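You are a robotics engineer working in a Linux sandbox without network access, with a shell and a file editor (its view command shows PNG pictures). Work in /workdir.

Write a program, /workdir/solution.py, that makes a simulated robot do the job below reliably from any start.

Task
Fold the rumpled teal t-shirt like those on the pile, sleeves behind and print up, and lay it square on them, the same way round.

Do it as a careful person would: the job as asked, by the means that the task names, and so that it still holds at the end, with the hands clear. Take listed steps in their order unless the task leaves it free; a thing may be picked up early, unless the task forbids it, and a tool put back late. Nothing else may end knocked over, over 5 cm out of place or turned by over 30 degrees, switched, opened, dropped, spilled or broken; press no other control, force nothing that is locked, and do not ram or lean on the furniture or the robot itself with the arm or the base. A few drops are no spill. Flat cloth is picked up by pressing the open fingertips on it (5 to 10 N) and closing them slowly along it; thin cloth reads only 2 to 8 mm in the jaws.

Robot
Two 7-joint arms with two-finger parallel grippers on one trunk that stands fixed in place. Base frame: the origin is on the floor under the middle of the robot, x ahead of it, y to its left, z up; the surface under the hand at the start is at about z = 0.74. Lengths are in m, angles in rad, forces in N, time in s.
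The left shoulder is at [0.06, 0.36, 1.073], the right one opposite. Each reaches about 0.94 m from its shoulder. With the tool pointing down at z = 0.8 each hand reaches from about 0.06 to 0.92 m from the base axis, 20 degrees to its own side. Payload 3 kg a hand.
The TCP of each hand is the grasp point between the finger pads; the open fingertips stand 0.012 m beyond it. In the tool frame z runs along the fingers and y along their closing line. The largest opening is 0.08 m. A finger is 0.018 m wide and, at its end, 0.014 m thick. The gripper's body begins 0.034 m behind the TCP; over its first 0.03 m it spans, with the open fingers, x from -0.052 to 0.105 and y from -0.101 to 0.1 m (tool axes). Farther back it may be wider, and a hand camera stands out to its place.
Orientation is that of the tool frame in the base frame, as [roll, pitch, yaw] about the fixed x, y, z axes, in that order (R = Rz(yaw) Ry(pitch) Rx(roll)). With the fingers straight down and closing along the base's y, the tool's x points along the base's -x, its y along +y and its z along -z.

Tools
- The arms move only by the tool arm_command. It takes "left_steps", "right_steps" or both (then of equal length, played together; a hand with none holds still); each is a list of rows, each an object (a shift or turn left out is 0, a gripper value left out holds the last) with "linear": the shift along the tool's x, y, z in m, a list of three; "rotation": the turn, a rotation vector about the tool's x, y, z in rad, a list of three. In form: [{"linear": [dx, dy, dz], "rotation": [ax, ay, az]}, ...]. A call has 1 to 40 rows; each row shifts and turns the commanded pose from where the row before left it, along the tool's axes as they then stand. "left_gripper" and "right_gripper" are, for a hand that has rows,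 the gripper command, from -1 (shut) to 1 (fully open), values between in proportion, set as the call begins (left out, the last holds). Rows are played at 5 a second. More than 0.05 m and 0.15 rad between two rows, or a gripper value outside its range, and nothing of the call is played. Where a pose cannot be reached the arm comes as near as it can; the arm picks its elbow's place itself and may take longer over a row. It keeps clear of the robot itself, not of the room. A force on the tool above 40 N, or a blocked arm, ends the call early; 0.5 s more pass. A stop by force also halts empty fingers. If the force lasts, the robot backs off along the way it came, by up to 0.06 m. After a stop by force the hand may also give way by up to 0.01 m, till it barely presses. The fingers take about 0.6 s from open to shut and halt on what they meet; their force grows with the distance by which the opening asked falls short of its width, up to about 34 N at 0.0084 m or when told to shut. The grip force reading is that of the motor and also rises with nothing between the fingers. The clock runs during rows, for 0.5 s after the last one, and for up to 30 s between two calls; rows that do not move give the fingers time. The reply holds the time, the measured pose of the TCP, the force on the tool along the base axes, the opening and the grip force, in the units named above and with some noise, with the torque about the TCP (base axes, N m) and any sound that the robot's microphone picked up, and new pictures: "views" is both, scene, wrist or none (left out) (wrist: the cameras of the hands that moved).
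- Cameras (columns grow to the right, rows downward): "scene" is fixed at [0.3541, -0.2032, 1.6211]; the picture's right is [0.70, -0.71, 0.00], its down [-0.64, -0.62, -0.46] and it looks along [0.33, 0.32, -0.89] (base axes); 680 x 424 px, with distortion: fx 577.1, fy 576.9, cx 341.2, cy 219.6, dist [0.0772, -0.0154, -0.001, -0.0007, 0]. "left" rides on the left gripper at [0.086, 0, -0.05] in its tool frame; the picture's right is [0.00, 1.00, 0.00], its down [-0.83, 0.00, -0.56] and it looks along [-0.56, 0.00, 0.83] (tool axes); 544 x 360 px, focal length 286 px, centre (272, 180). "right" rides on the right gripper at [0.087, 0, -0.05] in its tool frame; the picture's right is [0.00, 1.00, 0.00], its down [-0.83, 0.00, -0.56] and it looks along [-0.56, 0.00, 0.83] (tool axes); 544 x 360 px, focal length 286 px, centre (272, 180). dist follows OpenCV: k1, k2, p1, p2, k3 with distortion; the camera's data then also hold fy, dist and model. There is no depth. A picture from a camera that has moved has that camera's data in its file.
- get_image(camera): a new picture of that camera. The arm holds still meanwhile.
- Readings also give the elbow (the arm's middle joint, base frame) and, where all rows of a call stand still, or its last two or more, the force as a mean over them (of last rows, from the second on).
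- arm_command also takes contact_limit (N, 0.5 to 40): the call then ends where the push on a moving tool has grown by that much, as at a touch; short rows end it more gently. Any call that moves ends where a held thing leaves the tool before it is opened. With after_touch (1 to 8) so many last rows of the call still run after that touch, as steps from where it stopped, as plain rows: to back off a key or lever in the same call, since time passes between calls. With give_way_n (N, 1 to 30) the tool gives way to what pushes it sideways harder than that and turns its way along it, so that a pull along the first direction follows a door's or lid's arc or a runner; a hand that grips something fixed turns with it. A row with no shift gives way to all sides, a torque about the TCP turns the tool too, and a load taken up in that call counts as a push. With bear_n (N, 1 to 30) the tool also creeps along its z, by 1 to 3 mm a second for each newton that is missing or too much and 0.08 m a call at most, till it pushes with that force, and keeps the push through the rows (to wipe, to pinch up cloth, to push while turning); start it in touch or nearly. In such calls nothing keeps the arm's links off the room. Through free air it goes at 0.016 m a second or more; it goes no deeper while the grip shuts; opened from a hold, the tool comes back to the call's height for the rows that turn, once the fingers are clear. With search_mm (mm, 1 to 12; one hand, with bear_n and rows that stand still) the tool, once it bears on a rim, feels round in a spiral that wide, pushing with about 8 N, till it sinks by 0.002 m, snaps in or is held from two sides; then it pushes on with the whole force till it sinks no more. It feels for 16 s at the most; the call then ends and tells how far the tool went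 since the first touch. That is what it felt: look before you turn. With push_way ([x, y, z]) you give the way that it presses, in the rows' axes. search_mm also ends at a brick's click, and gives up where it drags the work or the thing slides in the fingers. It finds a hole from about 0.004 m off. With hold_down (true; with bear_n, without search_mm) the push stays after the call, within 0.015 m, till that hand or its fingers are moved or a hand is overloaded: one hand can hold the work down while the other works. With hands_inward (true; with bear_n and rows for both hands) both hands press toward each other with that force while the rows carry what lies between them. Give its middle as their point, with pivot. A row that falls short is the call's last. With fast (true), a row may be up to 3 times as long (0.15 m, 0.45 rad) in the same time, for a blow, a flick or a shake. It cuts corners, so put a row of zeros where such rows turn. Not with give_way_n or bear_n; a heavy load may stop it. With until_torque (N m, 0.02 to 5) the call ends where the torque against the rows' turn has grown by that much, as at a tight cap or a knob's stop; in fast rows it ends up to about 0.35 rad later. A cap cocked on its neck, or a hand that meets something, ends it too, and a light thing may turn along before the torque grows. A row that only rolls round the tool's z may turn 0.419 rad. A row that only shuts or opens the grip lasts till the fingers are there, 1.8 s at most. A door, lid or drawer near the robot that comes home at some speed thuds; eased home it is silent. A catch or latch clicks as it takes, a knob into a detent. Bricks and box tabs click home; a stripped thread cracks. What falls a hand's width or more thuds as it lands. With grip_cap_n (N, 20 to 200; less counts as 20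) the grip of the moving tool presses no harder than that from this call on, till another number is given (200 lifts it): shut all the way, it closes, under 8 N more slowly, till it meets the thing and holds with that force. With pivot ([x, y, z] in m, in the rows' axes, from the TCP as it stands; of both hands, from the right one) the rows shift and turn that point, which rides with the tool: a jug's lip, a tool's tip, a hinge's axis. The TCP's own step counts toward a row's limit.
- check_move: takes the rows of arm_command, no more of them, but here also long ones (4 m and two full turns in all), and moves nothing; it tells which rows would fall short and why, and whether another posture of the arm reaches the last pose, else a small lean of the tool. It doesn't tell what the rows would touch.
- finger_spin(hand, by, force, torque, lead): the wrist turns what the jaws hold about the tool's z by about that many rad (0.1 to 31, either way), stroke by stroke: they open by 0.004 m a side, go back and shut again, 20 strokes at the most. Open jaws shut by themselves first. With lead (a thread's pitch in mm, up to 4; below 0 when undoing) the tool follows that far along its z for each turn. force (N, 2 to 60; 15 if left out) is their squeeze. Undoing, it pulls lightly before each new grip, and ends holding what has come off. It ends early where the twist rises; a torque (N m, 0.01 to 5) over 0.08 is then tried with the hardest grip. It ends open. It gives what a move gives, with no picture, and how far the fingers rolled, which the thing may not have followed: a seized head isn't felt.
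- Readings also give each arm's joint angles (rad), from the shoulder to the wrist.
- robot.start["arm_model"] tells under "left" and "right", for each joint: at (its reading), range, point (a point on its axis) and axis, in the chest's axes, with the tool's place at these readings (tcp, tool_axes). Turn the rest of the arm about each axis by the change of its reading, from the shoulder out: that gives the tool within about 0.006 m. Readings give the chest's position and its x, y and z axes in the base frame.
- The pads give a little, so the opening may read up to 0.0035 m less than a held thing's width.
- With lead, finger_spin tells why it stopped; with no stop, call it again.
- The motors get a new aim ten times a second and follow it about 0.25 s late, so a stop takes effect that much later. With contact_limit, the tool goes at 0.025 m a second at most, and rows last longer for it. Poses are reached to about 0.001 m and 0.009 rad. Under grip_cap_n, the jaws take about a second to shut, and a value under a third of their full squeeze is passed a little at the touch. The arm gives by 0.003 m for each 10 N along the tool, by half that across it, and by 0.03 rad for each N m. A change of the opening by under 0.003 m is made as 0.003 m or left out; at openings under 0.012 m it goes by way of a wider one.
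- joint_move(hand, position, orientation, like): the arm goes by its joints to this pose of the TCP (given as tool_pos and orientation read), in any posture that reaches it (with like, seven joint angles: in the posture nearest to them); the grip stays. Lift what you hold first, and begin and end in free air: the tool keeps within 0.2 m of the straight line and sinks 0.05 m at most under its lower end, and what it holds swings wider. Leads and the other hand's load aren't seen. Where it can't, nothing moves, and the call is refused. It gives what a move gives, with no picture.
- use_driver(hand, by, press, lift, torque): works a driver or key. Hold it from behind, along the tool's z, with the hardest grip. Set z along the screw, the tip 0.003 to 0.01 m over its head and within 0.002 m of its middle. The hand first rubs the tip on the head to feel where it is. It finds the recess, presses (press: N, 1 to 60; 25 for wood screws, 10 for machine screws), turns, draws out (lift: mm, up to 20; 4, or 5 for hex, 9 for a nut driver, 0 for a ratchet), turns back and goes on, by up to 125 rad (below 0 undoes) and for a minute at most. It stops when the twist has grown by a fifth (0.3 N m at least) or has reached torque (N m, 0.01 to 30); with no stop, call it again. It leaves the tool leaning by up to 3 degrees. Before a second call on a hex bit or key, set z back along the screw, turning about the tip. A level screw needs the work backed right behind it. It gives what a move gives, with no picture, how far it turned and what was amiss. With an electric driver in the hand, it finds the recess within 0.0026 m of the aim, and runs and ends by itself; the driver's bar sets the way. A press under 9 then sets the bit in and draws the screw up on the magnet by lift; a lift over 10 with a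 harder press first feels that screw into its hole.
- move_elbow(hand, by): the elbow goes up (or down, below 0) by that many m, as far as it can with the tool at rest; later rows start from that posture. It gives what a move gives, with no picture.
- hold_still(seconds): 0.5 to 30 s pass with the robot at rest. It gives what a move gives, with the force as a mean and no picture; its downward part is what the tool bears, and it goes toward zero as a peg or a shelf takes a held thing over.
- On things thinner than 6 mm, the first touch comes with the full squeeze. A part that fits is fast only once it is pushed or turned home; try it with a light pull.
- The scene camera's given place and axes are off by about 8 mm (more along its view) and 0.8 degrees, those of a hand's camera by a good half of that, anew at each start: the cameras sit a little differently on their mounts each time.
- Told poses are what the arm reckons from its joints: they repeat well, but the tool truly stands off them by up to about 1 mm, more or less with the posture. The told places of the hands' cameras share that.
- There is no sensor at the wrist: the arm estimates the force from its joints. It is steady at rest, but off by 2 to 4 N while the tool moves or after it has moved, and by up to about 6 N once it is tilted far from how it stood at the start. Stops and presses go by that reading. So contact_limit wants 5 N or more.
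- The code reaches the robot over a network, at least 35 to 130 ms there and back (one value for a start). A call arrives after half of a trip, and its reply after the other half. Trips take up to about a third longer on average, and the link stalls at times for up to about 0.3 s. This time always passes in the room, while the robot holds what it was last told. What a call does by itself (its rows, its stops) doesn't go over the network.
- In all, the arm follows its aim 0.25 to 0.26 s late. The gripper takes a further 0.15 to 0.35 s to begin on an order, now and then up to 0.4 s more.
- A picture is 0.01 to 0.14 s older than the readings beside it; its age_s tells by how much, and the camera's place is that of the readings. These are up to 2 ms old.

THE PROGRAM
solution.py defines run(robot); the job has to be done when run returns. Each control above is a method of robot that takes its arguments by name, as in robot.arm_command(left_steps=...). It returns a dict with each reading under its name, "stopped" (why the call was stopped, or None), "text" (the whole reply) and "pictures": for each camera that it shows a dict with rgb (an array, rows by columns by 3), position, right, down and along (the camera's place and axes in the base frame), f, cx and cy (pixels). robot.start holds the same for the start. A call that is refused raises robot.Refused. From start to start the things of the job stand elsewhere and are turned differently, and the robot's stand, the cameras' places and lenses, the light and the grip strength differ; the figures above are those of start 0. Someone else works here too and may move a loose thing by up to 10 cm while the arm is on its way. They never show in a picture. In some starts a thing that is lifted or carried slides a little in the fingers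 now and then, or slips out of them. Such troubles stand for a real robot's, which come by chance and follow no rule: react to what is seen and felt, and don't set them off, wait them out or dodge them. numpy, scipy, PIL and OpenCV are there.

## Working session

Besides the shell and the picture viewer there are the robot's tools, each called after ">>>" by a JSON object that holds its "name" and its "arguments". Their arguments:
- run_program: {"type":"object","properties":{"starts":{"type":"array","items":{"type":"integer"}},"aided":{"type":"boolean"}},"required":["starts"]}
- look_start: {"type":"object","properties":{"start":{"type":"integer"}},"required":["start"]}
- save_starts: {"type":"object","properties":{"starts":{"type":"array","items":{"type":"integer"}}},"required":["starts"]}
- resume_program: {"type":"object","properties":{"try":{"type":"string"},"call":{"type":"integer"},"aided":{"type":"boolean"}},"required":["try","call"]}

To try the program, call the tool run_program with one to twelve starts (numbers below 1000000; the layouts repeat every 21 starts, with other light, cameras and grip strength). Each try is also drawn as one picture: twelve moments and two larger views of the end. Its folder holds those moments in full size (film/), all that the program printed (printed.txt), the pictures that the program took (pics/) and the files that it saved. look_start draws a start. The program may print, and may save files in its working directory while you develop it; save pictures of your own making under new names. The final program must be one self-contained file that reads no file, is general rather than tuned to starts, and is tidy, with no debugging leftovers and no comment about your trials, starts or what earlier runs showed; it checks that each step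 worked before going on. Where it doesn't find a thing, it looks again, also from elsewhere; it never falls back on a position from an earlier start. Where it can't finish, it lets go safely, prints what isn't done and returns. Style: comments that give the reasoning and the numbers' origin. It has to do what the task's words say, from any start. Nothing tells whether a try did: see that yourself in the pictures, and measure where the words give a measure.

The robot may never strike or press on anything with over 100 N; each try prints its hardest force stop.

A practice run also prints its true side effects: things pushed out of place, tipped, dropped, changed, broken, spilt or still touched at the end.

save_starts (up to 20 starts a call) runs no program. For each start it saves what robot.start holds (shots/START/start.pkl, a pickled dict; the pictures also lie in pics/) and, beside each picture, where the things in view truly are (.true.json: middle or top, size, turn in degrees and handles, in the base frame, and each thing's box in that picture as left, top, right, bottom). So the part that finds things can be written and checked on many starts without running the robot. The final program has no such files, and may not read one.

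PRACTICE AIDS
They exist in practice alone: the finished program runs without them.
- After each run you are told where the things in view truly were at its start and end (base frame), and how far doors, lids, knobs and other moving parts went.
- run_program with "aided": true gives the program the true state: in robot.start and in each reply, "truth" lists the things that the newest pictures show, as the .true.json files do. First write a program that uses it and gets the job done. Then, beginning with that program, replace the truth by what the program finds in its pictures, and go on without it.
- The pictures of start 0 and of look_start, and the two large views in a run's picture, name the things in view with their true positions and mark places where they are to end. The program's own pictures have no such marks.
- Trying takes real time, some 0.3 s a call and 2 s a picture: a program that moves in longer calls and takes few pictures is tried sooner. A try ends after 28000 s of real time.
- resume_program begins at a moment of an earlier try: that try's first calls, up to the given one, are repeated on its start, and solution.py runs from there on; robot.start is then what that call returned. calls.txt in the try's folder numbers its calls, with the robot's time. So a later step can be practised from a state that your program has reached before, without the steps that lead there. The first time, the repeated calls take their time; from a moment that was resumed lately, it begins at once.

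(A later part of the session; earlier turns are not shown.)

>>> {"name": "run_program", "arguments": {"starts": [20,21,24,25,26,28,30,32,33,34,36,37], "aided": true}}

```text
start 20: the program ran to its end; ended at 566 s after 234 calls; force stops 0; side effects: none; picture: runs/022_start20/film.png
truly, at the start (base frame, m): teal t-shirt middle [0.701, -0.091, 0.768], its own corners (two of the hem, then the upper outer ends) [[0.644, -0.06, 0.742], [0.652, -0.151, 0.742], [0.677, -0.184, 0.741], [0.676, -0.001, 0.741]], the middle of its top edge [0.794, -0.132, 0.742], 21% lying open; folded teal t-shirt middle [0.767, -0.348, 0.771], turned -117.0 degrees; folded teal t-shirt middle [0.776, -0.344, 0.75], turned -120.0 degrees
truly, at the end (base frame, m): teal t-shirt middle [0.671, 0.101, 0.762], its own corners (two of the hem, then the upper outer ends) [[0.613, 0.114, 0.782], [0.625, 0.149, 0.761], [0.718, 0.157, 0.749], [0.613, 0.087, 0.756]], the middle of its top edge [0.61, 0.161, 0.764], 21% lying open
Trying again, as the halves did not fold square.
Trying again, as the fingers missed the shirt's trailing end.

start 21: the program ran to its end; ended at 548 s after 224 calls; force stops 1, the hardest at 40 N; side effects: none; picture: runs/022_start21/film.png
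truly, at the start (base frame, m): teal t-shirt middle [0.685, -0.023, 0.768], its own corners (two of the hem, then the upper outer ends) [[0.62, -0.014, 0.742], [0.66, -0.097, 0.742], [0.694, -0.119, 0.741], [0.63, 0.052, 0.741]], the middle of its top edge [0.786, -0.03, 0.742], 20% lying open; folded teal t-shirt middle [0.669, -0.326, 0.771], turned -98.0 degrees; folded teal t-shirt middle [0.679, -0.33, 0.75], turned -100.0 degrees
truly, at the end (base frame, m): teal t-shirt middle [0.667, -0.327, 0.794], its own corners (two of the hem, then the upper outer ends) [[0.78, -0.299, 0.785], [0.722, -0.442, 0.779], [0.705, -0.302, 0.809], [0.693, -0.405, 0.793]], the middle of its top edge [0.791, -0.319, 0.779], 28% lying open

start 24: the program ran to its end; ended at 400 s after 168 calls; force stops 0; side effects: none; picture: runs/022_start24/film.png
truly, at the start (base frame, m): teal t-shirt middle [0.582, 0.087, 0.768], its own corners (two of the hem, then the upper outer ends) [[0.517, 0.097, 0.742], [0.556, 0.014, 0.742], [0.59, -0.009, 0.741], [0.528, 0.163, 0.741]], the middle of its top edge [0.683, 0.079, 0.742], 20% lying open; folded teal t-shirt middle [0.531, -0.257, 0.771], turned -95.0 degrees; folded teal t-shirt middle [0.541, -0.259, 0.75], turned -98.0 degrees
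truly, at the end (base frame, m): teal t-shirt middle [0.508, -0.259, 0.796], its own corners (two of the hem, then the upper outer ends) [[0.581, -0.224, 0.792], [0.576, -0.323, 0.783], [0.564, -0.224, 0.813], [0.515, -0.313, 0.792]], the middle of its top edge [0.623, -0.252, 0.783], 27% lying open; folded teal t-shirt middle [0.519, -0.259, 0.771], turned -95.0 degrees; folded teal t-shirt middle [0.53, -0.267, 0.75], turned -98.0 degrees

start 25: the program ran to its end; ended at 549 s after 210 calls; force stops 0; side effects: crew pile was pushed out of place; picture: runs/022_start25/film.png
truly, at the start (base frame, m): teal t-shirt middle [0.453, 0.389, 0.768], its own corners (two of the hem, then the upper outer ends) [[0.391, 0.409, 0.742], [0.416, 0.321, 0.742], [0.446, 0.292, 0.741], [0.412, 0.472, 0.741]], the middle of its top edge [0.552, 0.364, 0.742], 20% lying open; folded teal t-shirt middle [0.561, 0.026, 0.771], turned -76.0 degrees; folded teal t-shirt middle [0.572, 0.038, 0.75], turned -79.0 degrees
truly, at the end (base frame, m): teal t-shirt middle [0.511, 0.156, 0.749], its own corners (two of the hem, then the upper outer ends) [[0.694, -0.033, 0.751], [0.715, 0.268, 0.742], [0.431, 0.407, 0.741], [0.447, -0.054, 0.741]], the middle of its top edge [0.452, 0.167, 0.742], 71% lying open; folded teal t-shirt middle [0.59, -0.241, 0.771], turned -76.0 degrees; folded teal t-shirt middle [0.6, -0.23, 0.75], turned -79.0 degrees

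start 26: the program ran to its end; ended at 353 s after 158 calls; force stops 0; side effects: none; picture: runs/022_start26/film.png
truly, at the start (base frame, m): teal t-shirt middle [0.633, 0.028, 0.768], its own corners (two of the hem, then the upper outer ends) [[0.582, 0.07, 0.742], [0.573, -0.022, 0.742], [0.59, -0.059, 0.741], [0.626, 0.121, 0.741]], the middle of its top edge [0.716, -0.032, 0.742], 20% lying open; folded teal t-shirt middle [0.678, -0.285, 0.771], turned -98.0 degrees; folded teal t-shirt middle [0.688, -0.289, 0.75], turned -100.0 degrees
truly, at the end (base frame, m): teal t-shirt middle [0.659, -0.302, 0.797], its own corners (two of the hem, then the upper outer ends) [[0.781, -0.217, 0.782], [0.716, -0.376, 0.791], [0.697, -0.268, 0.807], [0.648, -0.357, 0.798]], the middle of its top edge [0.769, -0.344, 0.773], 28% lying open
Not done: the shirt has shifted on the pile.

start 28: the program ran to its end; ended at 625 s after 253 calls; force stops 1, the hardest at 40 N; side effects: crew pile was pushed out of place; picture: runs/022_start28/film.png
truly, at the start (base frame, m): teal t-shirt middle [0.584, -0.029, 0.768], its own corners (two of the hem, then the upper outer ends) [[0.534, 0.013, 0.742], [0.524, -0.078, 0.742], [0.54, -0.115, 0.741], [0.578, 0.064, 0.741]], the middle of its top edge [0.666, -0.089, 0.742], 21% lying open; folded teal t-shirt middle [0.634, -0.34, 0.771], turned -120.0 degrees; folded teal t-shirt middle [0.643, -0.337, 0.75], turned -122.0 degrees
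truly, at the end (base frame, m): teal t-shirt middle [0.492, 0.152, 0.747], its own corners (two of the hem, then the upper outer ends) [[0.707, 0.265, 0.743], [0.635, -0.024, 0.75], [0.42, -0.045, 0.751], [0.427, 0.403, 0.741]], the middle of its top edge [0.512, 0.172, 0.746], 65% lying open; folded teal t-shirt middle [0.646, -0.254, 0.771], turned -123.0 degrees; folded teal t-shirt middle [0.653, -0.256, 0.75], turned -123.0 degrees
Trying again, as stopped in row 11 (left hand): the arm was blocked (arm near the other arm); the commanded pose is now the measured one.

start 30: the program ran to its end; ended at 332 s after 139 calls; force stops 0; side effects: none; picture: runs/022_start30/film.png
truly, at the start (base frame, m): teal t-shirt middle [0.644, -0.048, 0.768], its own corners (two of the hem, then the upper outer ends) [[0.588, -0.014, 0.742], [0.594, -0.106, 0.742], [0.617, -0.14, 0.741], [0.622, 0.043, 0.741]], the middle of its top edge [0.736, -0.093, 0.742], 21% lying open; folded teal t-shirt middle [0.677, -0.333, 0.771], turned -85.0 degrees; folded teal t-shirt middle [0.689, -0.326, 0.75], turned -88.0 degrees
truly, at the end (base frame, m): teal t-shirt middle [0.656, -0.338, 0.798], its own corners (two of the hem, then the upper outer ends) [[0.737, -0.242, 0.786], [0.739, -0.397, 0.784], [0.671, -0.306, 0.809], [0.679, -0.366, 0.809]], the middle of its top edge [0.772, -0.328, 0.783], 27% lying open; folded teal t-shirt middle [0.669, -0.324, 0.771], turned -86.0 degrees

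start 32: the program ran to its end; ended at 590 s after 237 calls; force stops 0; side effects: crew pile was pushed out of place; picture: runs/022_start32/film.png
truly, at the start (base frame, m): teal t-shirt middle [0.622, -0.077, 0.768], its own corners (two of the hem, then the upper outer ends) [[0.557, -0.065, 0.742], [0.594, -0.149, 0.742], [0.627, -0.173, 0.741], [0.57, 0.001, 0.741]], the middle of its top edge [0.723, -0.088, 0.742], 20% lying open; folded teal t-shirt middle [0.624, -0.315, 0.771], turned -115.0 degrees; folded teal t-shirt middle [0.633, -0.31, 0.75], turned -117.0 degrees
truly, at the end (base frame, m): teal t-shirt middle [0.499, 0.167, 0.748], its own corners (two of the hem, then the upper outer ends) [[0.47, 0.001, 0.743], [0.56, -0.025, 0.743], [0.615, 0.301, 0.745], [0.652, 0.202, 0.742]], the middle of its top edge [0.469, 0.365, 0.742], 49% lying open; folded teal t-shirt middle [0.616, -0.247, 0.771], turned -118.0 degrees; folded teal t-shirt middle [0.624, -0.248, 0.75], turned -118.0 degrees

start 33: the program ran to its end; ended at 371 s after 160 calls; force stops 0; side effects: none; picture: runs/022_start33/film.png
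truly, at the start (base frame, m): teal t-shirt middle [0.543, 0.0, 0.768], its own corners (two of the hem, then the upper outer ends) [[0.483, 0.026, 0.742], [0.499, -0.064, 0.742], [0.526, -0.095, 0.741], [0.51, 0.087, 0.741]], the middle of its top edge [0.639, -0.034, 0.742], 20% lying open; folded teal t-shirt middle [0.552, -0.331, 0.771], turned -90.0 degrees; folded teal t-shirt middle [0.562, -0.327, 0.75], turned -92.0 degrees
truly, at the end (base frame, m): teal t-shirt middle [0.535, -0.338, 0.796], its own corners (two of the hem, then the upper outer ends) [[0.638, -0.273, 0.783], [0.632, -0.41, 0.783], [0.57, -0.296, 0.81], [0.544, -0.401, 0.792]], the middle of its top edge [0.644, -0.311, 0.786], 26% lying open; folded teal t-shirt middle [0.548, -0.331, 0.771], turned -90.0 degrees; folded teal t-shirt middle [0.558, -0.328, 0.75], turned -92.0 degrees

start 34: the program ran to its end; ended at 501 s after 188 calls; force stops 0; side effects: none; picture: runs/022_start34/film.png
truly, at the start (base frame, m): teal t-shirt middle [0.421, 0.004, 0.768], its own corners (two of the hem, then the upper outer ends) [[0.365, 0.038, 0.742], [0.369, -0.053, 0.742], [0.391, -0.088, 0.741], [0.401, 0.095, 0.741]], the middle of its top edge [0.511, -0.043, 0.742], 20% lying open; folded teal t-shirt middle [0.466, -0.256, 0.771], turned -62.0 degrees; folded teal t-shirt middle [0.472, -0.251, 0.75], turned -65.0 degrees
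truly, at the end (base frame, m): teal t-shirt middle [0.483, 0.155, 0.746], its own corners (two of the hem, then the upper outer ends) [[0.44, -0.09, 0.742], [0.577, 0.117, 0.749], [0.431, 0.402, 0.769], [0.656, 0.029, 0.743]], the middle of its top edge [0.59, 0.274, 0.742], 59% lying open; folded teal t-shirt middle [0.466, -0.256, 0.771], turned -62.0 degrees; folded teal t-shirt middle [0.472, -0.251, 0.75], turned -65.0 degrees

start 36: the program ran to its end; ended at 623 s after 247 calls; force stops 0; side effects: none; picture: runs/022_start36/film.png
truly, at the start (base frame, m): teal t-shirt middle [0.548, 0.02, 0.768], its own corners (two of the hem, then the upper outer ends) [[0.487, 0.046, 0.742], [0.505, -0.044, 0.742], [0.532, -0.075, 0.741], [0.514, 0.107, 0.741]], the middle of its top edge [0.644, -0.012, 0.742], 20% lying open; folded teal t-shirt middle [0.673, -0.225, 0.771], turned -110.0 degrees; folded teal t-shirt middle [0.682, -0.222, 0.75], turned -113.0 degrees
truly, at the end (base frame, m): teal t-shirt middle [0.52, 0.141, 0.746], its own corners (two of the hem, then the upper outer ends) [[0.619, 0.105, 0.755], [0.438, -0.113, 0.75], [0.699, 0.025, 0.741], [0.42, 0.396, 0.759]], the middle of its top edge [0.618, 0.269, 0.742], 60% lying open; folded teal t-shirt middle [0.667, -0.257, 0.771], turned -111.0 degrees; folded teal t-shirt middle [0.677, -0.253, 0.75], turned -114.0 degrees

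start 37: the program ran to its end; ended at 469 s after 195 calls; force stops 1, the hardest at 40 N; side effects: none; picture: runs/022_start37/film.png
truly, at the start (base frame, m): teal t-shirt middle [0.699, -0.096, 0.768], its own corners (two of the hem, then the upper outer ends) [[0.634, -0.086, 0.742], [0.673, -0.169, 0.742], [0.706, -0.192, 0.741], [0.645, -0.019, 0.741]], the middle of its top edge [0.8, -0.105, 0.742], 21% lying open; folded teal t-shirt middle [0.709, -0.413, 0.771], turned -92.0 degrees; folded teal t-shirt middle [0.719, -0.412, 0.75], turned -95.0 degrees
truly, at the end (base frame, m): teal t-shirt middle [0.687, -0.408, 0.795], its own corners (two of the hem, then the upper outer ends) [[0.788, -0.349, 0.793], [0.78, -0.488, 0.79], [0.722, -0.375, 0.805], [0.688, -0.428, 0.795]], the middle of its top edge [0.803, -0.39, 0.783], 28% lying open; folded teal t-shirt middle [0.695, -0.403, 0.771], turned -93.0 degrees; folded teal t-shirt middle [0.706, -0.408, 0.75], turned -94.0 degrees
```

```bash
cd /workdir; ls; ls runs | grep '^022'; wc -l src/*.py; python3 roll.py 022
```

```text
chk.py
crop.py
dev
e1.py
e2.py
ed.py
ev.py
ev2.py
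ev3.py
ev4.py
ev5.py
ev6.py
fake.py
kfake.py
kin.py
laid.pkl
last.sh
lg.sh
low.py
low2.py
m.png
m1.png
m_o.png
m_scene.png
masks.py
miss.py
mont.py
neat.py
o1.txt
pics
pics.py
plt.py
roll.py
runs
seq.py
sh.py
shots
show.py
solution.py
src
src_v1
src_v2
src_v3
src_v4
start0
t1.py
t10.py
t11.py
t12.py
t13.py
t14.py
t15.py
t16.py
t17.py
t2.py
t3.py
t4.py
t5.py
t6.py
t7.py
t8.py
t9.py
tools.py
wid.py
022_start20
022_start21
022_start24
022_start25
022_start26
022_start28
022_start30
022_start32
022_start33
022_start34
022_start36
022_start37
   73 src/a_head.py
  195 src/b_vision.py
  117 src/c_arm.py
  248 src/d_arms.py
  583 src/e_job.py
   44 src/x1.py
   57 src/x2.py
   32 src/x3.py
   32 src/x4.py
   15 src/x5.py
    8 src/x6.py
   36 src/x7.py
   43 src/x8.py
   48 src/z_dev.py
 1531 total
20 127_sha turned w ['3.2', '3.4'] span ['0.3961', '2.55'] 1 held [ 0.01 -0.01 -0.01] low [-0.08  0.11 -0.25] roll [-0.068  0.075] -> [-0.044 -0.009] 0.745 False
20 141_tur turned w ['2.9', '5.4'] span ['0.3717', '4.4'] 1 held [ 0.01  0.   -0.02] low [ 0.03  0.02 -0.26] roll [-0.044 -0.009] -> [0.002 0.007] 0.759 True
20 155_tur tucked w ['3.2', '3.2'] span ['0.3933', '3.6109'] 2 held [ 0.01 -0.01  0.01] low [-0.06  0.02 -0.26] roll [0.002 0.007] -> [-0.005 -0.006] 0.742 False
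21 125_sha turned w ['2.0', '3.1'] span ['0.4097', '3.0'] 3 held [ 0.01 -0.02 -0.  ] low [-0.03  0.18 -0.19] roll [-0.068  0.075] -> [-0.067  0.026] 0.742 True
21 142_tur tucked w ['2.7', '3.4'] span ['0.3345', '4.8144'] 1 held [ 0.03 -0.01 -0.08] low [-0.02  0.01 -0.32] roll [-0.067  0.026] -> [ 0.003 -0.006] 0.742 False
21 142_tur tucked w ['2.7', '3.4'] span ['0.3345', '4.8144'] 1 held [ 0.03 -0.01 -0.08] low [-0.02  0.01 -0.32] roll [-0.067  0.026] -> [ 0.003 -0.006] 0.742 False
24 084_sha turned w ['2.6', '3.8'] span ['0.3947', '4.7'] 1 held [ 0.01 -0.   -0.  ] low [-0.02  0.02 -0.27] roll [-0.066  0.108] -> [ 0.    -0.002] 0.742 True
24 096_tur tucked w ['3.2', '2.6'] span ['0.405', '2.5343'] 2 held [ 0.   -0.02 -0.01] low [ 0.02  0.05 -0.3 ] roll [ 0.    -0.002] -> [0.005 0.012] 0.76 False
24 096_tur tucked w ['3.2', '2.6'] span ['0.405', '2.5343'] 2 held [ 0.   -0.02 -0.01] low [ 0.02  0.05 -0.3 ] roll [ 0.    -0.002] -> [0.005 0.012] 0.76 False
26 062_sha turned w ['2.8', '3.2'] span ['0.4022', '3.4'] 2 held [ 0.   -0.02 -0.01] low [ 0.    0.02 -0.26] roll [-0.107  0.1  ] -> [ 0.    -0.006] 0.742 True
26 077_tur tucked w ['3.2', '3.5'] span ['0.4149', '3.1918'] 5 held [ 0.01 -0.01 -0.  ] low [-0.01  0.03 -0.28] roll [ 0.    -0.006] -> [-0.006 -0.006] 0.742 False
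28 064_sha turned w ['2.2', '3.6'] span ['0.4032', '2.9'] 1 held [-0.   -0.02 -0.  ] low [-0.    0.03 -0.26] roll [-0.043  0.036] -> [-0.007  0.001] 0.742 True
28 078_tur tucked w ['2.9', '3.5'] span ['0.4014', '3.0502'] 3 held [ 0.01 -0.01 -0.  ] low [-0.01  0.01 -0.27] roll [-0.007  0.001] -> [-0.007 -0.005] 0.742 False
30 064_sha tucked w ['3.7', '4.0'] span ['0.3952', '2.6064'] 1 held [-0.01 -0.   -0.02] low [-0.01  0.04 -0.27] roll [-0.145  0.116] -> [-0.005 -0.002] 0.742 False
32 108_sha turned w ['1.6', '4.0'] span ['0.3959', '2.9'] 1 held [ 0.01 -0.01 -0.01] low [-0.02  0.02 -0.26] roll [-0.067  0.094] -> [-0.006  0.001] 0.742 True
32 122_tur tucked w ['2.4', '3.6'] span ['0.41', '3.3146'] 4 held [ 0.01 -0.   -0.01] low [-0.01  0.02 -0.28] roll [-0.006  0.001] -> [-0.003 -0.007] 0.743 False
33 083_sha turned w ['1.9', '4.0'] span ['0.4016', '3.3'] 2 held [ 0.01 -0.01 -0.  ] low [-0.05  0.02 -0.25] roll [-0.045  0.114] -> [ 0.002 -0.005] 0.742 True
33 098_tur tucked w ['2.6', '3.2'] span ['0.4043', '3.3127'] 2 held [ 0.01 -0.02 -0.01] low [-0.01  0.02 -0.3 ] roll [ 0.002 -0.005] -> [ 0.    -0.001] 0.749 False
33 098_tur tucked w ['2.6', '3.2'] span ['0.4043', '3.3127'] 2 held [ 0.01 -0.02 -0.01] low [-0.01  0.02 -0.3 ] roll [ 0.002 -0.005] -> [ 0.    -0.001] 0.749 False
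36 178_sha turned w ['3.0', '3.0'] span ['0.399', '4.75'] 1 held [ 0.01 -0.   -0.01] low [-0.07  0.14 -0.23] roll [-0.067  0.105] -> [-0.007 -0.001] 0.742 False
36 215_sha turned w ['2.7', '4.2'] span ['0.3801', '5.9'] 1 held [ 0.01  0.01 -0.01] low [-0.09  0.11 -0.24] roll [-0.017  0.121] -> [-0.063  0.004] 0.742 False
37 079_sha tucked w ['2.9', '3.5'] span ['0.3976', '3.2801'] 1 held [-0.   -0.01  0.01] low [-0.08  0.05 -0.24] roll [-0.068  0.079] -> [-0.031 -0.017] 0.744 False
37 094_tuc turned w ['2.9', '5.5'] span ['0.3814', '7.05'] 1 held [ 0.01  0.   -0.02] low [-0.01 -0.02 -0.26] roll [-0.031 -0.017] -> [ 0.003 -0.002] 0.751 True
37 108_tur tucked w ['3.2', '3.4'] span ['0.392', '2.9426'] 1 held [ 0.   -0.01 -0.  ] low [-0.03  0.02 -0.26] roll [ 0.003 -0.002] -> [-0.007 -0.007] 0.742 False
```

```bash
cd /workdir; cat src/a_head.py src/e_job.py
```

```text
"""Fold the rumpled t-shirt like those on the pile and lay it on them."""
import contextlib
import itertools

import cv2
import numpy as np
from scipy import ndimage
from scipy.optimize import least_squares
from scipy.spatial.transform import Rotation

HANDS = ("left", "right")
SIDE = {"left": 1, "right": -1}
OTHER = {"left": "right", "right": "left"}

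TABLE = 0.74
PILE_TOP = TABLE + 0.042            # two folded shirts of 21 mm
PILE_SIZE = np.array([0.213, 0.176])  # outline of a folded shirt: length, width


class Setback(Exception):
    """A step did not come out as planned."""


class Miss(Setback):
    """The fingers got hold of nothing, so the shirt lies as it did."""


# ---------------------------------------------------------------- plane geometry

def wrap(a):
    return (a + np.pi) % (2 * np.pi) - np.pi


def unit(v):
    return np.asarray(v, float) / np.linalg.norm(v)


def way(a):
    return np.array([np.cos(a), np.sin(a)])


def angle(v):
    return np.arctan2(v[1], v[0])


def across(v):
    """v turned a quarter to the left."""
    return np.array([-v[1], v[0]])


def at(p, z):
    return np.array([p[0], p[1], z])


class Frame:
    """A place in the table's plane with two unit axes, which may be mirrored."""

    def __init__(self, origin, heading, mirror=1):
        self.origin, self.heading, self.mirror = np.asarray(origin, float), wrap(heading), mirror
        self.along = way(heading)
        self.aside = mirror * across(self.along)

    def world(self, local):
        return self.origin + np.asarray(local) @ [self.along, self.aside]

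    def local(self, points):
        return (np.asarray(points)[..., :2] - self.origin) @ np.transpose([self.along, self.aside])

    def beyond(self, points, size):
        """How far points lie outside a rectangle of that size round the origin."""
        return (np.abs(self.local(points)) - size / 2).max(-1)


# ---------------------------------------------------------------- the job
#
# The shirt is folded on the "bench": the table along its near edge in front of the robot. It
# lies there across the robot's view with its collar to the left, so that the left hand always
# takes the farther of two grips and the arms never cross.

WIDTH = 0.17                 # 6 mm under the pile's, as the folds open a little when they are lifted
FOLD_LINE = WIDTH / 2        # from the shirt's middle line
LOW = TABLE + 0.024          # height of a hand that lets go of cloth just above the table
INWARDS = {hand: -SIDE[hand] * np.pi / 2 for hand in HANDS}
TIME_ALLOWED = 1500          # s: five times what the job takes when nothing goes wrong
ALL_WAYS = np.arange(0, 2 * np.pi, np.pi / 12)


class Job:
    def __init__(self, robot):
        self.arms = Arms(robot)
        self.bench = None    # middle of the line along which the shirt's near fold is laid
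        self.home = None     # where the pile belongs
        self.stage = "heap"  # how the last step should have left the shirt
        self.turns = 0       # turn-overs since it was last shaken out
        self.misses = 0      # pinches in a row that came up empty
        self.picks = 0       # corners picked from heaps

    # -- looking

    def viewpoint(self, hand, target, distance):
        """The reachable pose that looks most nearly straight down on a target."""
        poses = np.array([camera_pose(at(target, TABLE), heading * SIDE[hand], lean, distance)
                          for heading in (0, -0.4, -0.8, -1.2) for lean in (-0.45, -0.3, -0.15, 0, 0.15)])
        return poses[np.maximum(overreach(hand, poses), -0.005).argmin()]

    def survey(self):
        """Find the pile and the table's edge, and learn how the cameras sit."""
        arms = self.arms
        for x, y in ((0.46, 0.27), (0.55, 0.2), (0.42, 0.45)):
            arms.move([{hand: np.array([x, y * SIDE[hand], 1.28, 0, -0.35, 0]) for hand in HANDS}], jaws=0.08)
            pictures = [arms.picture(hand) for hand in HANDS]
            piles = [pile for picture in pictures[::-1] for pile in find_folded(picture, PILE_TOP - 0.005)]
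            if piles:
                break
        else:
            raise Setback("no pile of folded shirts is in sight")
        arms.pile = piles[0]
        for hand in HANDS:
            self.calibrate(hand)
        self.find_pile()
        self.home = arms.pile
        left = remounted(pictures[0], arms.mount_error["left"])
        # The floor is less than half as bright as the table; where cloth lies, there is table.
        band = redraw(left, TABLE)[:, np.abs(MAP[0, :, 1] - y) < 0.25]
        bare, xs = ~teal(band), MAP[:, 0, 0]
        dark = bare & (band[..., 0] < 0.5 * np.median(band[bare & (np.abs(xs - 0.7) < 0.1)[:, None], 0]))
        arms.edge = xs[(xs < 0.62) & (dark.mean(1) > 0.6)].max()
        self.choose_bench()

    def calibrate(self, hand):
        """Find a camera's error on its mount from the pile's print, seen in six different ways.

        Uncorrected it puts things up to 2 cm off, more than a pinch at an edge allows."""
        arms = self.arms
        mark = at(arms.pile.world((-PRINT_BELOW, 0)), PILE_TOP - 0.005)
        outwards = angle(mark - shoulder(hand))
        arms.move([{OTHER[hand]: parked(OTHER[hand])}])
        pictures, pixels = [], []
        for turn, right, down, wish in ((-0.9, 0.55, -0.3, 0.35), (-0.5, -0.55, 0.05, 0.5), (0, 0, 0.3, 0.6),
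                                        (0.7, -0.55, -0.3, 0.3), (1.5, 0.55, 0.05, 0.55), (2.6, 0, -0.35, 0.45)):
            ways = sorted(itertools.product(np.arange(0.25, 0.7, 0.05), (-0.45, -0.2, 0, 0.2, 0.4)),
                          key=lambda w: abs(w[0] - wish) + 0.1 * abs(w[1]))
            poses = np.array([camera_pose(mark, outwards - SIDE[hand] * turn, lean, distance,
                                          (right * SIDE[hand], down)) for distance, lean in ways])
            free = ((overreach(hand, poses) < -0.005) & (poses[:, 2] > 0.93) & (poses[:, 0] > 0.36)
                    & (arms.gaps({hand: poses, OTHER[hand]: parked(OTHER[hand])[None]}).ravel() > 0.07))
            if not free.any():
                continue
            arms.move([{hand: poses[free.argmax()]}])
            picture = arms.raw_picture(hand)
            marks = [m for m in print_marks(redraw(picture, mark[2])) if np.linalg.norm(m - mark[:2]) < 0.05]
            if marks:
                pictures.append(picture)
                pixels.append(project(picture, at(marks[0], mark[2])))

        def misfit(x):
            seen = [project(remounted(p, x[:6]), mark + x[6:]) - pixel for p, pixel in zip(pictures, pixels)]
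            # Pixels are good to 0.5; the mounts to 4 mm and 0.4 degrees along each axis.
            return np.r_[np.ravel(seen) / 0.5, x / np.repeat([0.004, 0.007, 0.05], 3)]

        fit = least_squares(misfit, np.zeros(9), loss="soft_l1", f_scale=2, x_scale=0.005)
        arms.mount_error[hand] = fit.x[:6]
        note("cal", hand, len(pixels), fit.fun.round(1), (mark + fit.x[6:]).round(4))

    def choose_bench(self):
        """Work as near as the arms can fold, and as far from the pile as the right hand reaches."""
        x = max(self.arms.edge + 0.035, shoulder("left")[0] + 0.37)
        farthest = shoulder("right")[1] + np.sqrt(0.835 ** 2 - (x - shoulder("right")[0]) ** 2)
        self.bench = np.array([x, min(farthest - LENGTH / 2 - 0.01, 0.14)])

    def sight_pile(self, top):
        """Update the pile's place from the right camera. Returns whether it was found."""
        arms = self.arms
        for pile in find_folded(arms.picture("right"), top - 0.005):
            if np.linalg.norm(pile.origin - arms.pile.origin) < 0.13:
                arms.pile = pile
                return True
        return False

    def view_pile(self):
        self.arms.move([{"left": parked("left"), "right": self.viewpoint("right", self.arms.pile.origin, 0.42)}],
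                       jaws=0.08)

    def find_pile(self, top=PILE_TOP):
        self.view_pile()
        return self.sight_pile(top)

    def shirt_in(self, picture, z=TABLE + 0.003):
        """Masks of the shirt and of its print, without the pile; None if it does not show."""
        cloth, ink = cloth_and_print(redraw(picture, z))
        eye = picture["position"]
        for level in (z, PILE_TOP):
            cloth &= self.arms.pile.beyond(eye[:2] + (MAP - eye[:2]) * (eye[2] - level) / (eye[2] - z),
                                           PILE_SIZE) > 0.016
        found = regions(ndimage.binary_opening(cloth, iterations=2), 0.004)
        return (found[0], found[0] & ink) if found else None

    def look(self, z=TABLE + 0.003):
        """With the hands clear, look at the pile again and at the shirt, if need be from elsewhere."""
        arms = self.arms
        for aside in (0, 0.3, -0.25):
            views = {"left": self.viewpoint("left", self.bench + [0.16, aside], 0.54),
                     "right": self.viewpoint("right", arms.pile.origin - [0, 0.1], 0.42)}
            if arms.gaps({hand: view[None] for hand, view in views.items()}) < 0.05:
                views["right"] = parked("right")
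            arms.move([views], jaws=0.08)
            for hand in HANDS:
                arms.set_elbow(hand)
            before = arms.pile.origin
            if self.sight_pile(PILE_TOP) and np.linalg.norm(arms.pile.origin - before) > 0.03:
                # Someone else has moved the pile; it then belongs where they put it.
                self.home = Frame(self.home.origin + arms.pile.origin - before, self.home.heading)
            seen = self.shirt_in(arms.picture("left"), z)
            if seen:
                return seen
        return None

    # -- spreading the shirt out

    def pinch_corner(self, mask, directions, preferred):
        """Pinch the slimmest corner that stands out in one of the directions. Returns the hand, or None."""
        arms, points, choices = self.arms, MAP[mask], []
        for a in directions:
            point = tip(points, way(a), 0.018 + 0.007 * self.misses)
            if point[0] < arms.edge + 0.015 or arms.pile.beyond(point, PILE_SIZE) < 0.05:
                continue
            bulk = np.sum(np.linalg.norm(points - point, axis=1) < 0.04) * CELL ** 2
            choices += [(bulk + 0.002 * (hand != preferred), hand, point, a) for hand in HANDS
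                        if arms.reaches({hand: (at(point, TABLE), a)}, 0.8, EITHER_WAY)]
        if not choices:
            return None
        choices.sort(key=lambda choice: choice[0])
        _, hand, point, a = choices[0]
        if self.stage == "heap":  # another corner for each new heap, lest the same thing happen again
            _, hand, point, a = choices[2 * (self.picks % 4) % len(choices)]
            self.picks += 1
        self.pinch_alone(hand, point, a)
        return hand

    def pinch_alone(self, hand, point, heading):
        self.arms.move([{OTHER[hand]: parked(OTHER[hand])}])
        # Jaws this wide straddle a corner and take both layers; from on top they take only the upper one.
        self.arms.pinch({hand: (point, heading)}, swing=0.8, opening=0.055, clear=0.1)

    def pinch_lowest(self, holder):
        """Let the shirt hang from one hand, trail it out, and pinch its far end with the other."""
        arms, free, side = self.arms, OTHER[holder], SIDE[holder]
        # It hangs 0.55 m long at most; the hand ends far enough off to drag its end straight.
        top = np.array([self.bench[0] + 0.1, self.bench[1] - 0.05 - 0.1 * side, TABLE + 0.56])
        while not arms.reaches({holder: (top, INWARDS[holder] / 2)}):
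            top[1] += 0.02 * side
        path = [arms.place(holder) + [0, 0, 0.18], top, at(top + [0, 0.45 * side, 0], TABLE + 0.15)]
        stages = [{holder: arms.options(holder, point, INWARDS[holder] / 2)[0][0]} for point in path]
        stages[0][free] = parked(free)
        arms.move(stages)
        arms.move([{free: self.viewpoint(free, top[:2] + [0.02, 0.02 * side], 0.38)}], jaws=0.08)
        for inset, opening in ((0.02, 0.045), (0.026, 0.06), (0.035, 0.075)):
            seen = self.shirt_in(arms.picture(free))
            if not seen:
                raise Setback("the shirt's trailing end is not in sight")
            view = arms.pose(free)
            try:
                arms.pinch({free: (tip(MAP[seen[0]], [0, -side], inset), INWARDS[free] * 0.8)}, opening=opening)
                return free
            except Miss:
                arms.release([free])
                arms.move([{free: view}], jaws=0.08)
        raise Setback("the fingers missed the shirt's trailing end")

    def lay(self, span, drop, skew=0.0, turn=0.0, taut=False):
        """Stretch the held shirt to span, let it hang by drop, and drag it flat towards the robot.

        The left hand ends on the bench's line and the right one skew nearer; on the way both turn by turn."""
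        arms = self.arms
        line = Frame(self.bench - [skew / 2, 0], -np.arcsin(skew / span))

        def pair(ahead, height, apart):
            return {hand: at(line.world((ahead, SIDE[hand] * apart / 2)), height) for hand in HANDS}

        # Its lower end touches down 8 cm too far out, so that the last stretch smooths it.
        far = drop + 0.08
        while far > 0.2 and not arms.reaches(arms.turned(pair(far, TABLE + drop, span), turn)):
            far -= 0.01
        apart = min(span - 0.02, np.linalg.norm(arms.place("left") - arms.place("right")))
        rise = max(TABLE + 0.12, *(arms.place(hand)[2] for hand in HANDS))
        arms.carry([arms.turned({hand: at(arms.place(hand), rise) for hand in HANDS}),
                    arms.turned(pair(far - 0.03, TABLE + drop + 0.05, apart), turn + line.heading)])
        pull = arms.stretch(line.aside, span - apart)
        note("span", apart, np.linalg.norm(arms.place("left") - arms.place("right")), pull)
        for _ in range(4 * taut):
            if pull < 2.5:  # a slacker side sags into a pleat from the held shoulder to the far armpit
                pull = arms.stretch(line.aside, 0.007)
                note("span+", np.linalg.norm(arms.place("left") - arms.place("right")), pull)
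        self.peek()
        span = np.linalg.norm(arms.place("left") - arms.place("right"))
        arms.carry([arms.turned(pair(ahead, z, span)) for ahead, z in (
            (far, TABLE + drop + 0.02), (far - 0.08, TABLE + drop - 0.06), (0.08, TABLE + 0.07), (0, LOW))])

    def shake_out(self, holder):
        """From one corner, get hold of the opposite one, and lay the shirt down by the two.

        Whatever is held, the end that hangs lowest is a corner; the end that hangs lowest from a
        corner mostly lies diagonally opposite. Laid down by them, the shirt shows one of its sides."""
        self.pinch_lowest(holder)
        self.lay(0.49, 0.34)
        self.arms.release(HANDS)
        self.turns = 0
        return "shaken"

    def shake_again(self, mask):
        """Shake the shirt out from the corner that is most likely to leave a sleeve in the left hand.
< truncated lines 312-383 >
...FOLD_LINE + 0.005) < 0.02 and abs(wrap(neck.heading - near.heading)) < 0.25
        return (near, sleeve, corner) if flat and straight else None

    def fold_far_side(self, near, sleeve, corner):
        """Fold flank and sleeve in, to the pile's width from the near fold."""
        line = angle(sleeve - corner) - np.pi / 2
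        for short in np.arange(0, 0.05, 0.01):  # take the sleeve farther in if its tip is out of reach
            wishes = {hand: (at(grip, TABLE), line + INWARDS[hand])
                      for hand, grip in zip(HANDS, (sleeve - short * near.aside, corner))}
            if self.arms.reaches(wishes, 0.8, EITHER_WAY):
                break
        self.arms.pinch(wishes, swing=0.8)
        self.fold(near.world((0, WIDTH)), near.aside, LOW + 0.004)
        self.arms.brush_off(-near.aside)
        return "strip"

    def pinch_end(self, grips, heading, opening):
        """Pinch two corners that lie close together, with the jaws closing along heading."""
        arms = self.arms
        wishes = {hand: (at(grip, TABLE + 0.001), heading + INWARDS[hand]) for hand, grip in grips.items()}
        poses = {hand: arms.options(hand, *wish, 0.2, [0])[0][0] for hand, wish in wishes.items()}
        # Each hand comes in from its own side, so that the arms do not meet on the way.
        arms.move([{hand: poses[hand] + [0, 0.14 * SIDE[hand], 0.14, 0, 0, 0] for hand in HANDS}])
        arms.set_elbow("left", 0.7)  # its forearm has to pass the right wrist
        arms.set_elbow("right", -0.35)  # else its wrist spins as the hand leans away
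        arms.pinch(wishes, swing=0.2, opening=opening, flips=[0])

    def part_hands(self):
        self.arms.move([{hand: self.arms.shifted(hand, [0, 0.12 * SIDE[hand], 0.05]) for hand in HANDS}])

    def fold_in_half(self, mask):
        """Fold the hem onto the shoulders. The print is then underneath."""
        strip, size, fill = rectangle(mask)
        note("strip", size, fill)
        if np.any(np.abs(size - (LENGTH, WIDTH)) > 0.03) or fill < 0.85:
            raise Setback("the sides did not fold straight")
        self.pinch_end(end_corners(mask, strip, 0.011 + 0.004 * self.misses), strip.heading, 0.03)
        # The hem is to end under the sloping shoulders, 22 mm short of the collar's corners.
        self.fold(strip.world((0.011, 0)), strip.along, LOW + 0.008, arch=0.8)
        self.arms.brush_off(-strip.along)
        self.part_hands()
        return "packet"

    def abreast(self, frame, ahead, z, half):
        """Both hands side by side in a frame, their jaws closing along it."""
        return {hand: (at(frame.world((ahead, SIDE[hand] * half)), z), usual(hand, frame.heading + INWARDS[hand]))
                for hand in HANDS}

    def stack(self, mask):
        """Lift the folded shirt by the corners of its fold, and lay it on the pile turned over."""
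        arms = self.arms
        packet, size, fill = rectangle(mask)
        note("packet", size, fill)
        if np.any(np.abs(size - (0.215, WIDTH)) > 0.03) or fill < 0.84:
            raise Setback("the halves did not fold square")
        self.slide_pile(self.station())
        self.pinch_end(end_corners(mask, packet, 0.018 + 0.004 * self.misses), packet.heading, 0.04)
        left, right = (arms.place(hand)[:2] for hand in HANDS)
        grip, half = Frame((left + right) / 2, angle(left - right) - np.pi / 2), np.linalg.norm(left - right) / 2
        hang = packet.local(grip.origin)[0] + size[0] / 2 - 0.012  # less what the jaws have gathered
        high = TABLE + hang + 0.1
        arms.carry([self.abreast(grip, -back * hang, z, half)
                    for back, z in ((0.05, TABLE + 0.07), (0.25, TABLE + 0.15), (0.7, high))], 0.2, 0.03)
        self.peek()
        # The collar touches down 3 cm too far out and is dragged into place.
        last = size[0] / 2 - hang
        path = [(hang + 0.04, hang + 0.05), (hang + 0.03, hang + 0.02), (hang / 2 + 0.04, hang / 2 + 0.0375), (0.05, 0.055), (0, 0.03)]
        here, there = grip.world((-0.7 * hang, 0)), arms.pile.world((last + path[0][0], 0))
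        turn = wrap(arms.pile.heading - grip.heading)
        arms.carry([self.abreast(Frame(here + t * (there - here), grip.heading + t * turn), 0, high, half)
                    for t in np.linspace(0, 1, 9)[1:]], 0.2, 0.03)
        self.peek()
        arms.carry([self.abreast(arms.pile, last + ahead, PILE_TOP + up, half) for ahead, up in path], 0.2, 0.02)
        arms.brush_off(-arms.pile.along)
        self.part_hands()
        return "stacked"

    def peek(self):
        pass

    def lies_neatly(self):
        """Whether the shirt on the pile shows its print in place and keeps to the pile's outline."""
        self.view_pile()
        pile = self.arms.pile
        cloth, ink = cloth_and_print(redraw(self.arms.picture("right"), PILE_TOP + 0.012))
        top = next((part for part in regions(cloth, 0.004) if pile.beyond(MAP[part], PILE_SIZE).min() < -0.05), None)
        if top is None or not 0.0025 < area(ink & top) < 0.006:
            note("neat: no top")
            return False
        outline = pile.local(rim(top))
        larger = np.ptp(outline, axis=0) - PILE_SIZE
        outside = pile.beyond(rim(top), PILE_SIZE).max()
        print_off = pile.local(MAP[ink & top].mean(0)) + (PRINT_BELOW - 0.012, 0)
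        note("neat", larger, outside, print_off, area(ink & top))
        # 25 mm are allowed, and the pile's rounded sides reach 6 mm beyond the outline that shows from above.
        return larger.max() < 0.037 and outside < 0.031 and np.abs(print_off).max() < 0.035

    # -- moving the pile

    def station(self):
        """The nearest place to the pile's left at which both hands can lay the shirt on it."""
        direction = self.home.aside if self.home.heading > 0 else way(np.pi / 2)  # never farther out
        for shift in np.arange(0, 0.35, 0.02):
            pile = Frame(self.arms.pile.origin + shift * direction, self.home.heading)
            if (self.arms.reaches(self.abreast(pile, 0.15, PILE_TOP + 0.24, 0.075), 0)
                    and self.arms.reaches(self.abreast(pile, -0.1, PILE_TOP + 0.02, 0.075), 0, [0])):
                break
        return pile

    def push_pile(self, goal, turn, loaded):
        """Push the pile with open fingers towards a goal, as far as one hand can, at that angle to its heading."""
        arms, pile = self.arms, self.arms.pile
        offset = goal.origin - pile.origin
        heading = pile.heading + np.clip(wrap(goal.heading - pile.heading), -0.1, 0.1)
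        normal = way(heading + turn)
        # Friction lets the bare pile follow at a slant; under a shirt it only goes square to its side.
        slant = np.clip(wrap(angle(offset) - angle(normal)), -0.6, 0.6) * (not loaded)
        direction = way(angle(normal) + slant)
        # The fingers straddle the line of the push through the pile's middle, so it does not turn.
        touch = (pile.origin - (PILE_SIZE[int(turn != 0)] / 2 + 0.012) * normal
                 - np.clip(0.09 * np.tan(slant), -0.025, 0.025) * across(normal))
        path = [touch - 0.025 * normal, *(touch + np.linspace(0, offset @ direction, 20)[:, None] * direction)]
        plans = []
        # Leaning keeps the gripper's body off a shirt on top; with the camera behind, the table limits that.
        for (flip, lean), hand in itertools.product(((np.pi, 0.5), (np.pi, 0.3), (0, 0.3)), HANDS[::-1]):
            poses = np.array([[*p, TABLE + 0.018, usual(hand, angle(normal) + flip), *(loaded * lean * normal)] for p in path])
            plans.append((hand, poses[np.maximum.accumulate(overreach(hand, poses)) < 0]))
        hand, poses = max(plans, key=lambda plan: len(plan[1]))
        if len(poses) < 3:
            raise Setback("the pile cannot be pushed from here")
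        up = np.array([0, 0, 1, 0, 0, 0])
        arms.move([{hand: poses[0] + 0.12 * up, OTHER[hand]: parked(OTHER[hand])}, {hand: poses[0] + 0.02 * up},
                   {hand: poses[0]}], jaws=0.08)
        # The fingers rise a little as they go, since pressing the pile down would jam it.
        jammed = arms.move([{hand: poses[1]}, {hand: poses[-1] + 0.004 * up}], step=0.005, contact_limit=15)
        note("push", hand, poses[0, 3:], offset, jammed, arms.reading[hand + "_wrist_force"])
        arms.pile = Frame(pile.origin + arms.place(hand)[:2] - touch, heading)
        arms.move([{hand: arms.shifted(hand, at(-back * normal, rise))} for back, rise in ((0.015, 0.005), (0.04, 0.12))])

    def slide_pile(self, goal, loaded=False):
        """Push and look till the pile is at the goal. Returns the number of pushes."""
        for pushes in range(6):
            ahead, aside = self.arms.pile.local(goal.origin)
            if abs(aside) < 0.015 and (ahead < 0.025 or not loaded):
                return pushes
            self.push_pile(goal, np.sign(aside) * np.pi / 2 * (abs(aside) >= 0.015), loaded)
            seen = self.find_pile(PILE_TOP + 0.02 * loaded)
            note("pile", seen, self.arms.pile.origin - goal.origin, self.arms.pile.heading)
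        raise Setback("the pile would not slide")

    def pile_left(self):
        return self.arms.pile.world(FOLDED)[:, 1].max()

    def make_room(self, mask):
        """Push the pile off the bench, after taking the shirt away from it."""
        if self.arms.pile.beyond(MAP[mask], PILE_SIZE).min() < 0.07 and self.pinch_corner(mask, ALL_WAYS, "left"):
            self.put_down(lifted=True)
        else:
            excess = self.pile_left() - (self.bench[1] - 0.28)
            self.slide_pile(Frame(self.arms.pile.origin - [0, excess], self.home.heading))
        return "heap"

    # -- after a setback

    def take_off_pile(self):
        """Pinch whatever lies on the pile, somewhere else each time, and take it to the bench."""
        pile = self.arms.pile
        self.picks += 1
        self.pinch_alone("right", at(pile.world(0.04 * way(2.4 * self.picks)), PILE_TOP + 0.002), pile.heading)
        self.put_down(lifted=True)
        return "heap"

    def put_down(self, lifted=False):
        """Lay whatever is still held on the bench, away from the pile, let go and raise the hands."""
        arms = self.arms
        for hand in sorted(arms.holding, key=lambda h: arms.place(h)[2]):
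            if len(arms.holding) == 1 and (lifted or arms.place(hand)[2] > TABLE + 0.08):
                spot = np.array([self.bench[0] + 0.14, max(self.bench[1], self.pile_left() + 0.28)])
                high = max(arms.place(hand)[2], TABLE + 0.4)
                arms.move([{OTHER[hand]: arms.shifted(OTHER[hand], [0, 0.1 * SIDE[OTHER[hand]], 0.08])},
                           {OTHER[hand]: parked(OTHER[hand])}])
                arms.carry([{hand: (point, INWARDS[hand] / 2)}
                            for point in (arms.place(hand) + [0, 0, 0.15], at(spot, high), at(spot, TABLE + 0.1))])
            arms.release([hand], opening=0.06, rise=0.04)
        arms.set_jaws(HANDS, 0.06)
        arms.move([{hand: arms.shifted(hand, [0, 0, max(0.01, 0.9 - arms.place(hand)[2])]) for hand in HANDS}])
        self.part_hands()

    def let_go(self):
        """Put down what is held; if that fails too, just open the jaws and rise."""
        for _ in range(2):
            with contextlib.suppress(Setback, self.arms.robot.Refused):
                return self.put_down()
            self.arms.holding.clear()

    # -- one step at a time

    def step(self):
        """Look whether the last step worked, do the next one, and return the new stage."""
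        if self.stage == "stacked":
            return "done" if self.lies_neatly() else self.take_off_pile()
        seen = self.look(TABLE + (0.01 if self.stage == "packet" else 0.003))
        if not seen:
            return self.take_off_pile()
        mask, ink = seen
        if self.stage == "packet":
            return self.stack(mask)
        if self.stage == "strip":
            return self.fold_in_half(mask)
        if self.stage == "heap":
            return self.step_from_heap(mask)
        return self.step_from_laid(mask, area(ink) > 0.0002)

    def step_from_heap(self, mask):
        if self.pile_left() > self.bench[1] - 0.255:
            return self.make_room(mask)
        first = self.pinch_corner(mask, ALL_WAYS, "left")
        if not first:
            return self.take_off_pile()
        holder = self.pinch_lowest(first)
        self.arms.release([first], opening=0.08, rise=0.05)
        return self.shake_out(holder)

    def step_from_laid(self, mask, print_up):
        # A flat neck fits within 4.5 mm, other outlines hardly ever. A shirt that has just been
        # turned over by its shoulder is known to show its neck, if a little bent.
        neck, misfit = find_neck(mask)
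        note("fit", self.stage, neck.mirror, misfit, print_up, area(mask))
        if neck.mirror > 0 or misfit > (0.0045 if self.stage == "shaken" else 0.0065):
            return self.shake_again(mask)
        side = self.stage == "tucked" and not print_up and self.far_side(mask, neck)
        if side:
            return self.fold_far_side(*side)
        if self.turns >= 4:
            return self.shake_again(mask)
        # The near sleeve can hide the whole print, so only a print that is seen counts.
        return self.turn_over(mask, neck, tuck=print_up)

    def survey_and_fold(self):
        """Go step by step till the shirt lies on the pile, or there is no hope of it."""
        self.survey()
        note("edge", self.arms.edge, self.bench, self.home.origin, self.home.heading)
        setbacks = 0
        while self.stage != "done":
            if setbacks >= 8 or self.arms.reading["time_s"] > TIME_ALLOWED and self.stage in ("heap", "shaken"):
                raise Setback("the shirt could not be folded and laid on the pile")
            try:
                self.stage, self.misses, setbacks = self.step(), 0, 0
            except Setback as setback:
                note("SETBACK", self.stage, setback)
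                print(f"Trying again, as {setback}.")
                self.misses, setbacks = self.misses + 1, setbacks + 1
                if self.stage != "stacked" and (not isinstance(setback, Miss) or self.misses > 2):
                    self.stage, self.misses = "heap", 0
                self.let_go()
            note("STAGE", self.stage)

    def restore_pile(self):
        """Push the pile back if it had to be moved, and see that the shirt has ridden along."""
        if self.home and self.slide_pile(self.home, loaded=True) and self.stage == "done" and not self.lies_neatly():
            raise Setback("the shirt has shifted on the pile")

    def withdraw(self):
        self.arms.move([{hand: parked(hand) for hand in HANDS}], jaws=0.08)


def run(robot):
    job = Job(robot)
    for part in (job.survey_and_fold, job.restore_pile, job.withdraw):
        try:
            part()
        except (Setback, robot.Refused) as reason:
            print(f"Not done: {reason}.")
            job.let_go()
```

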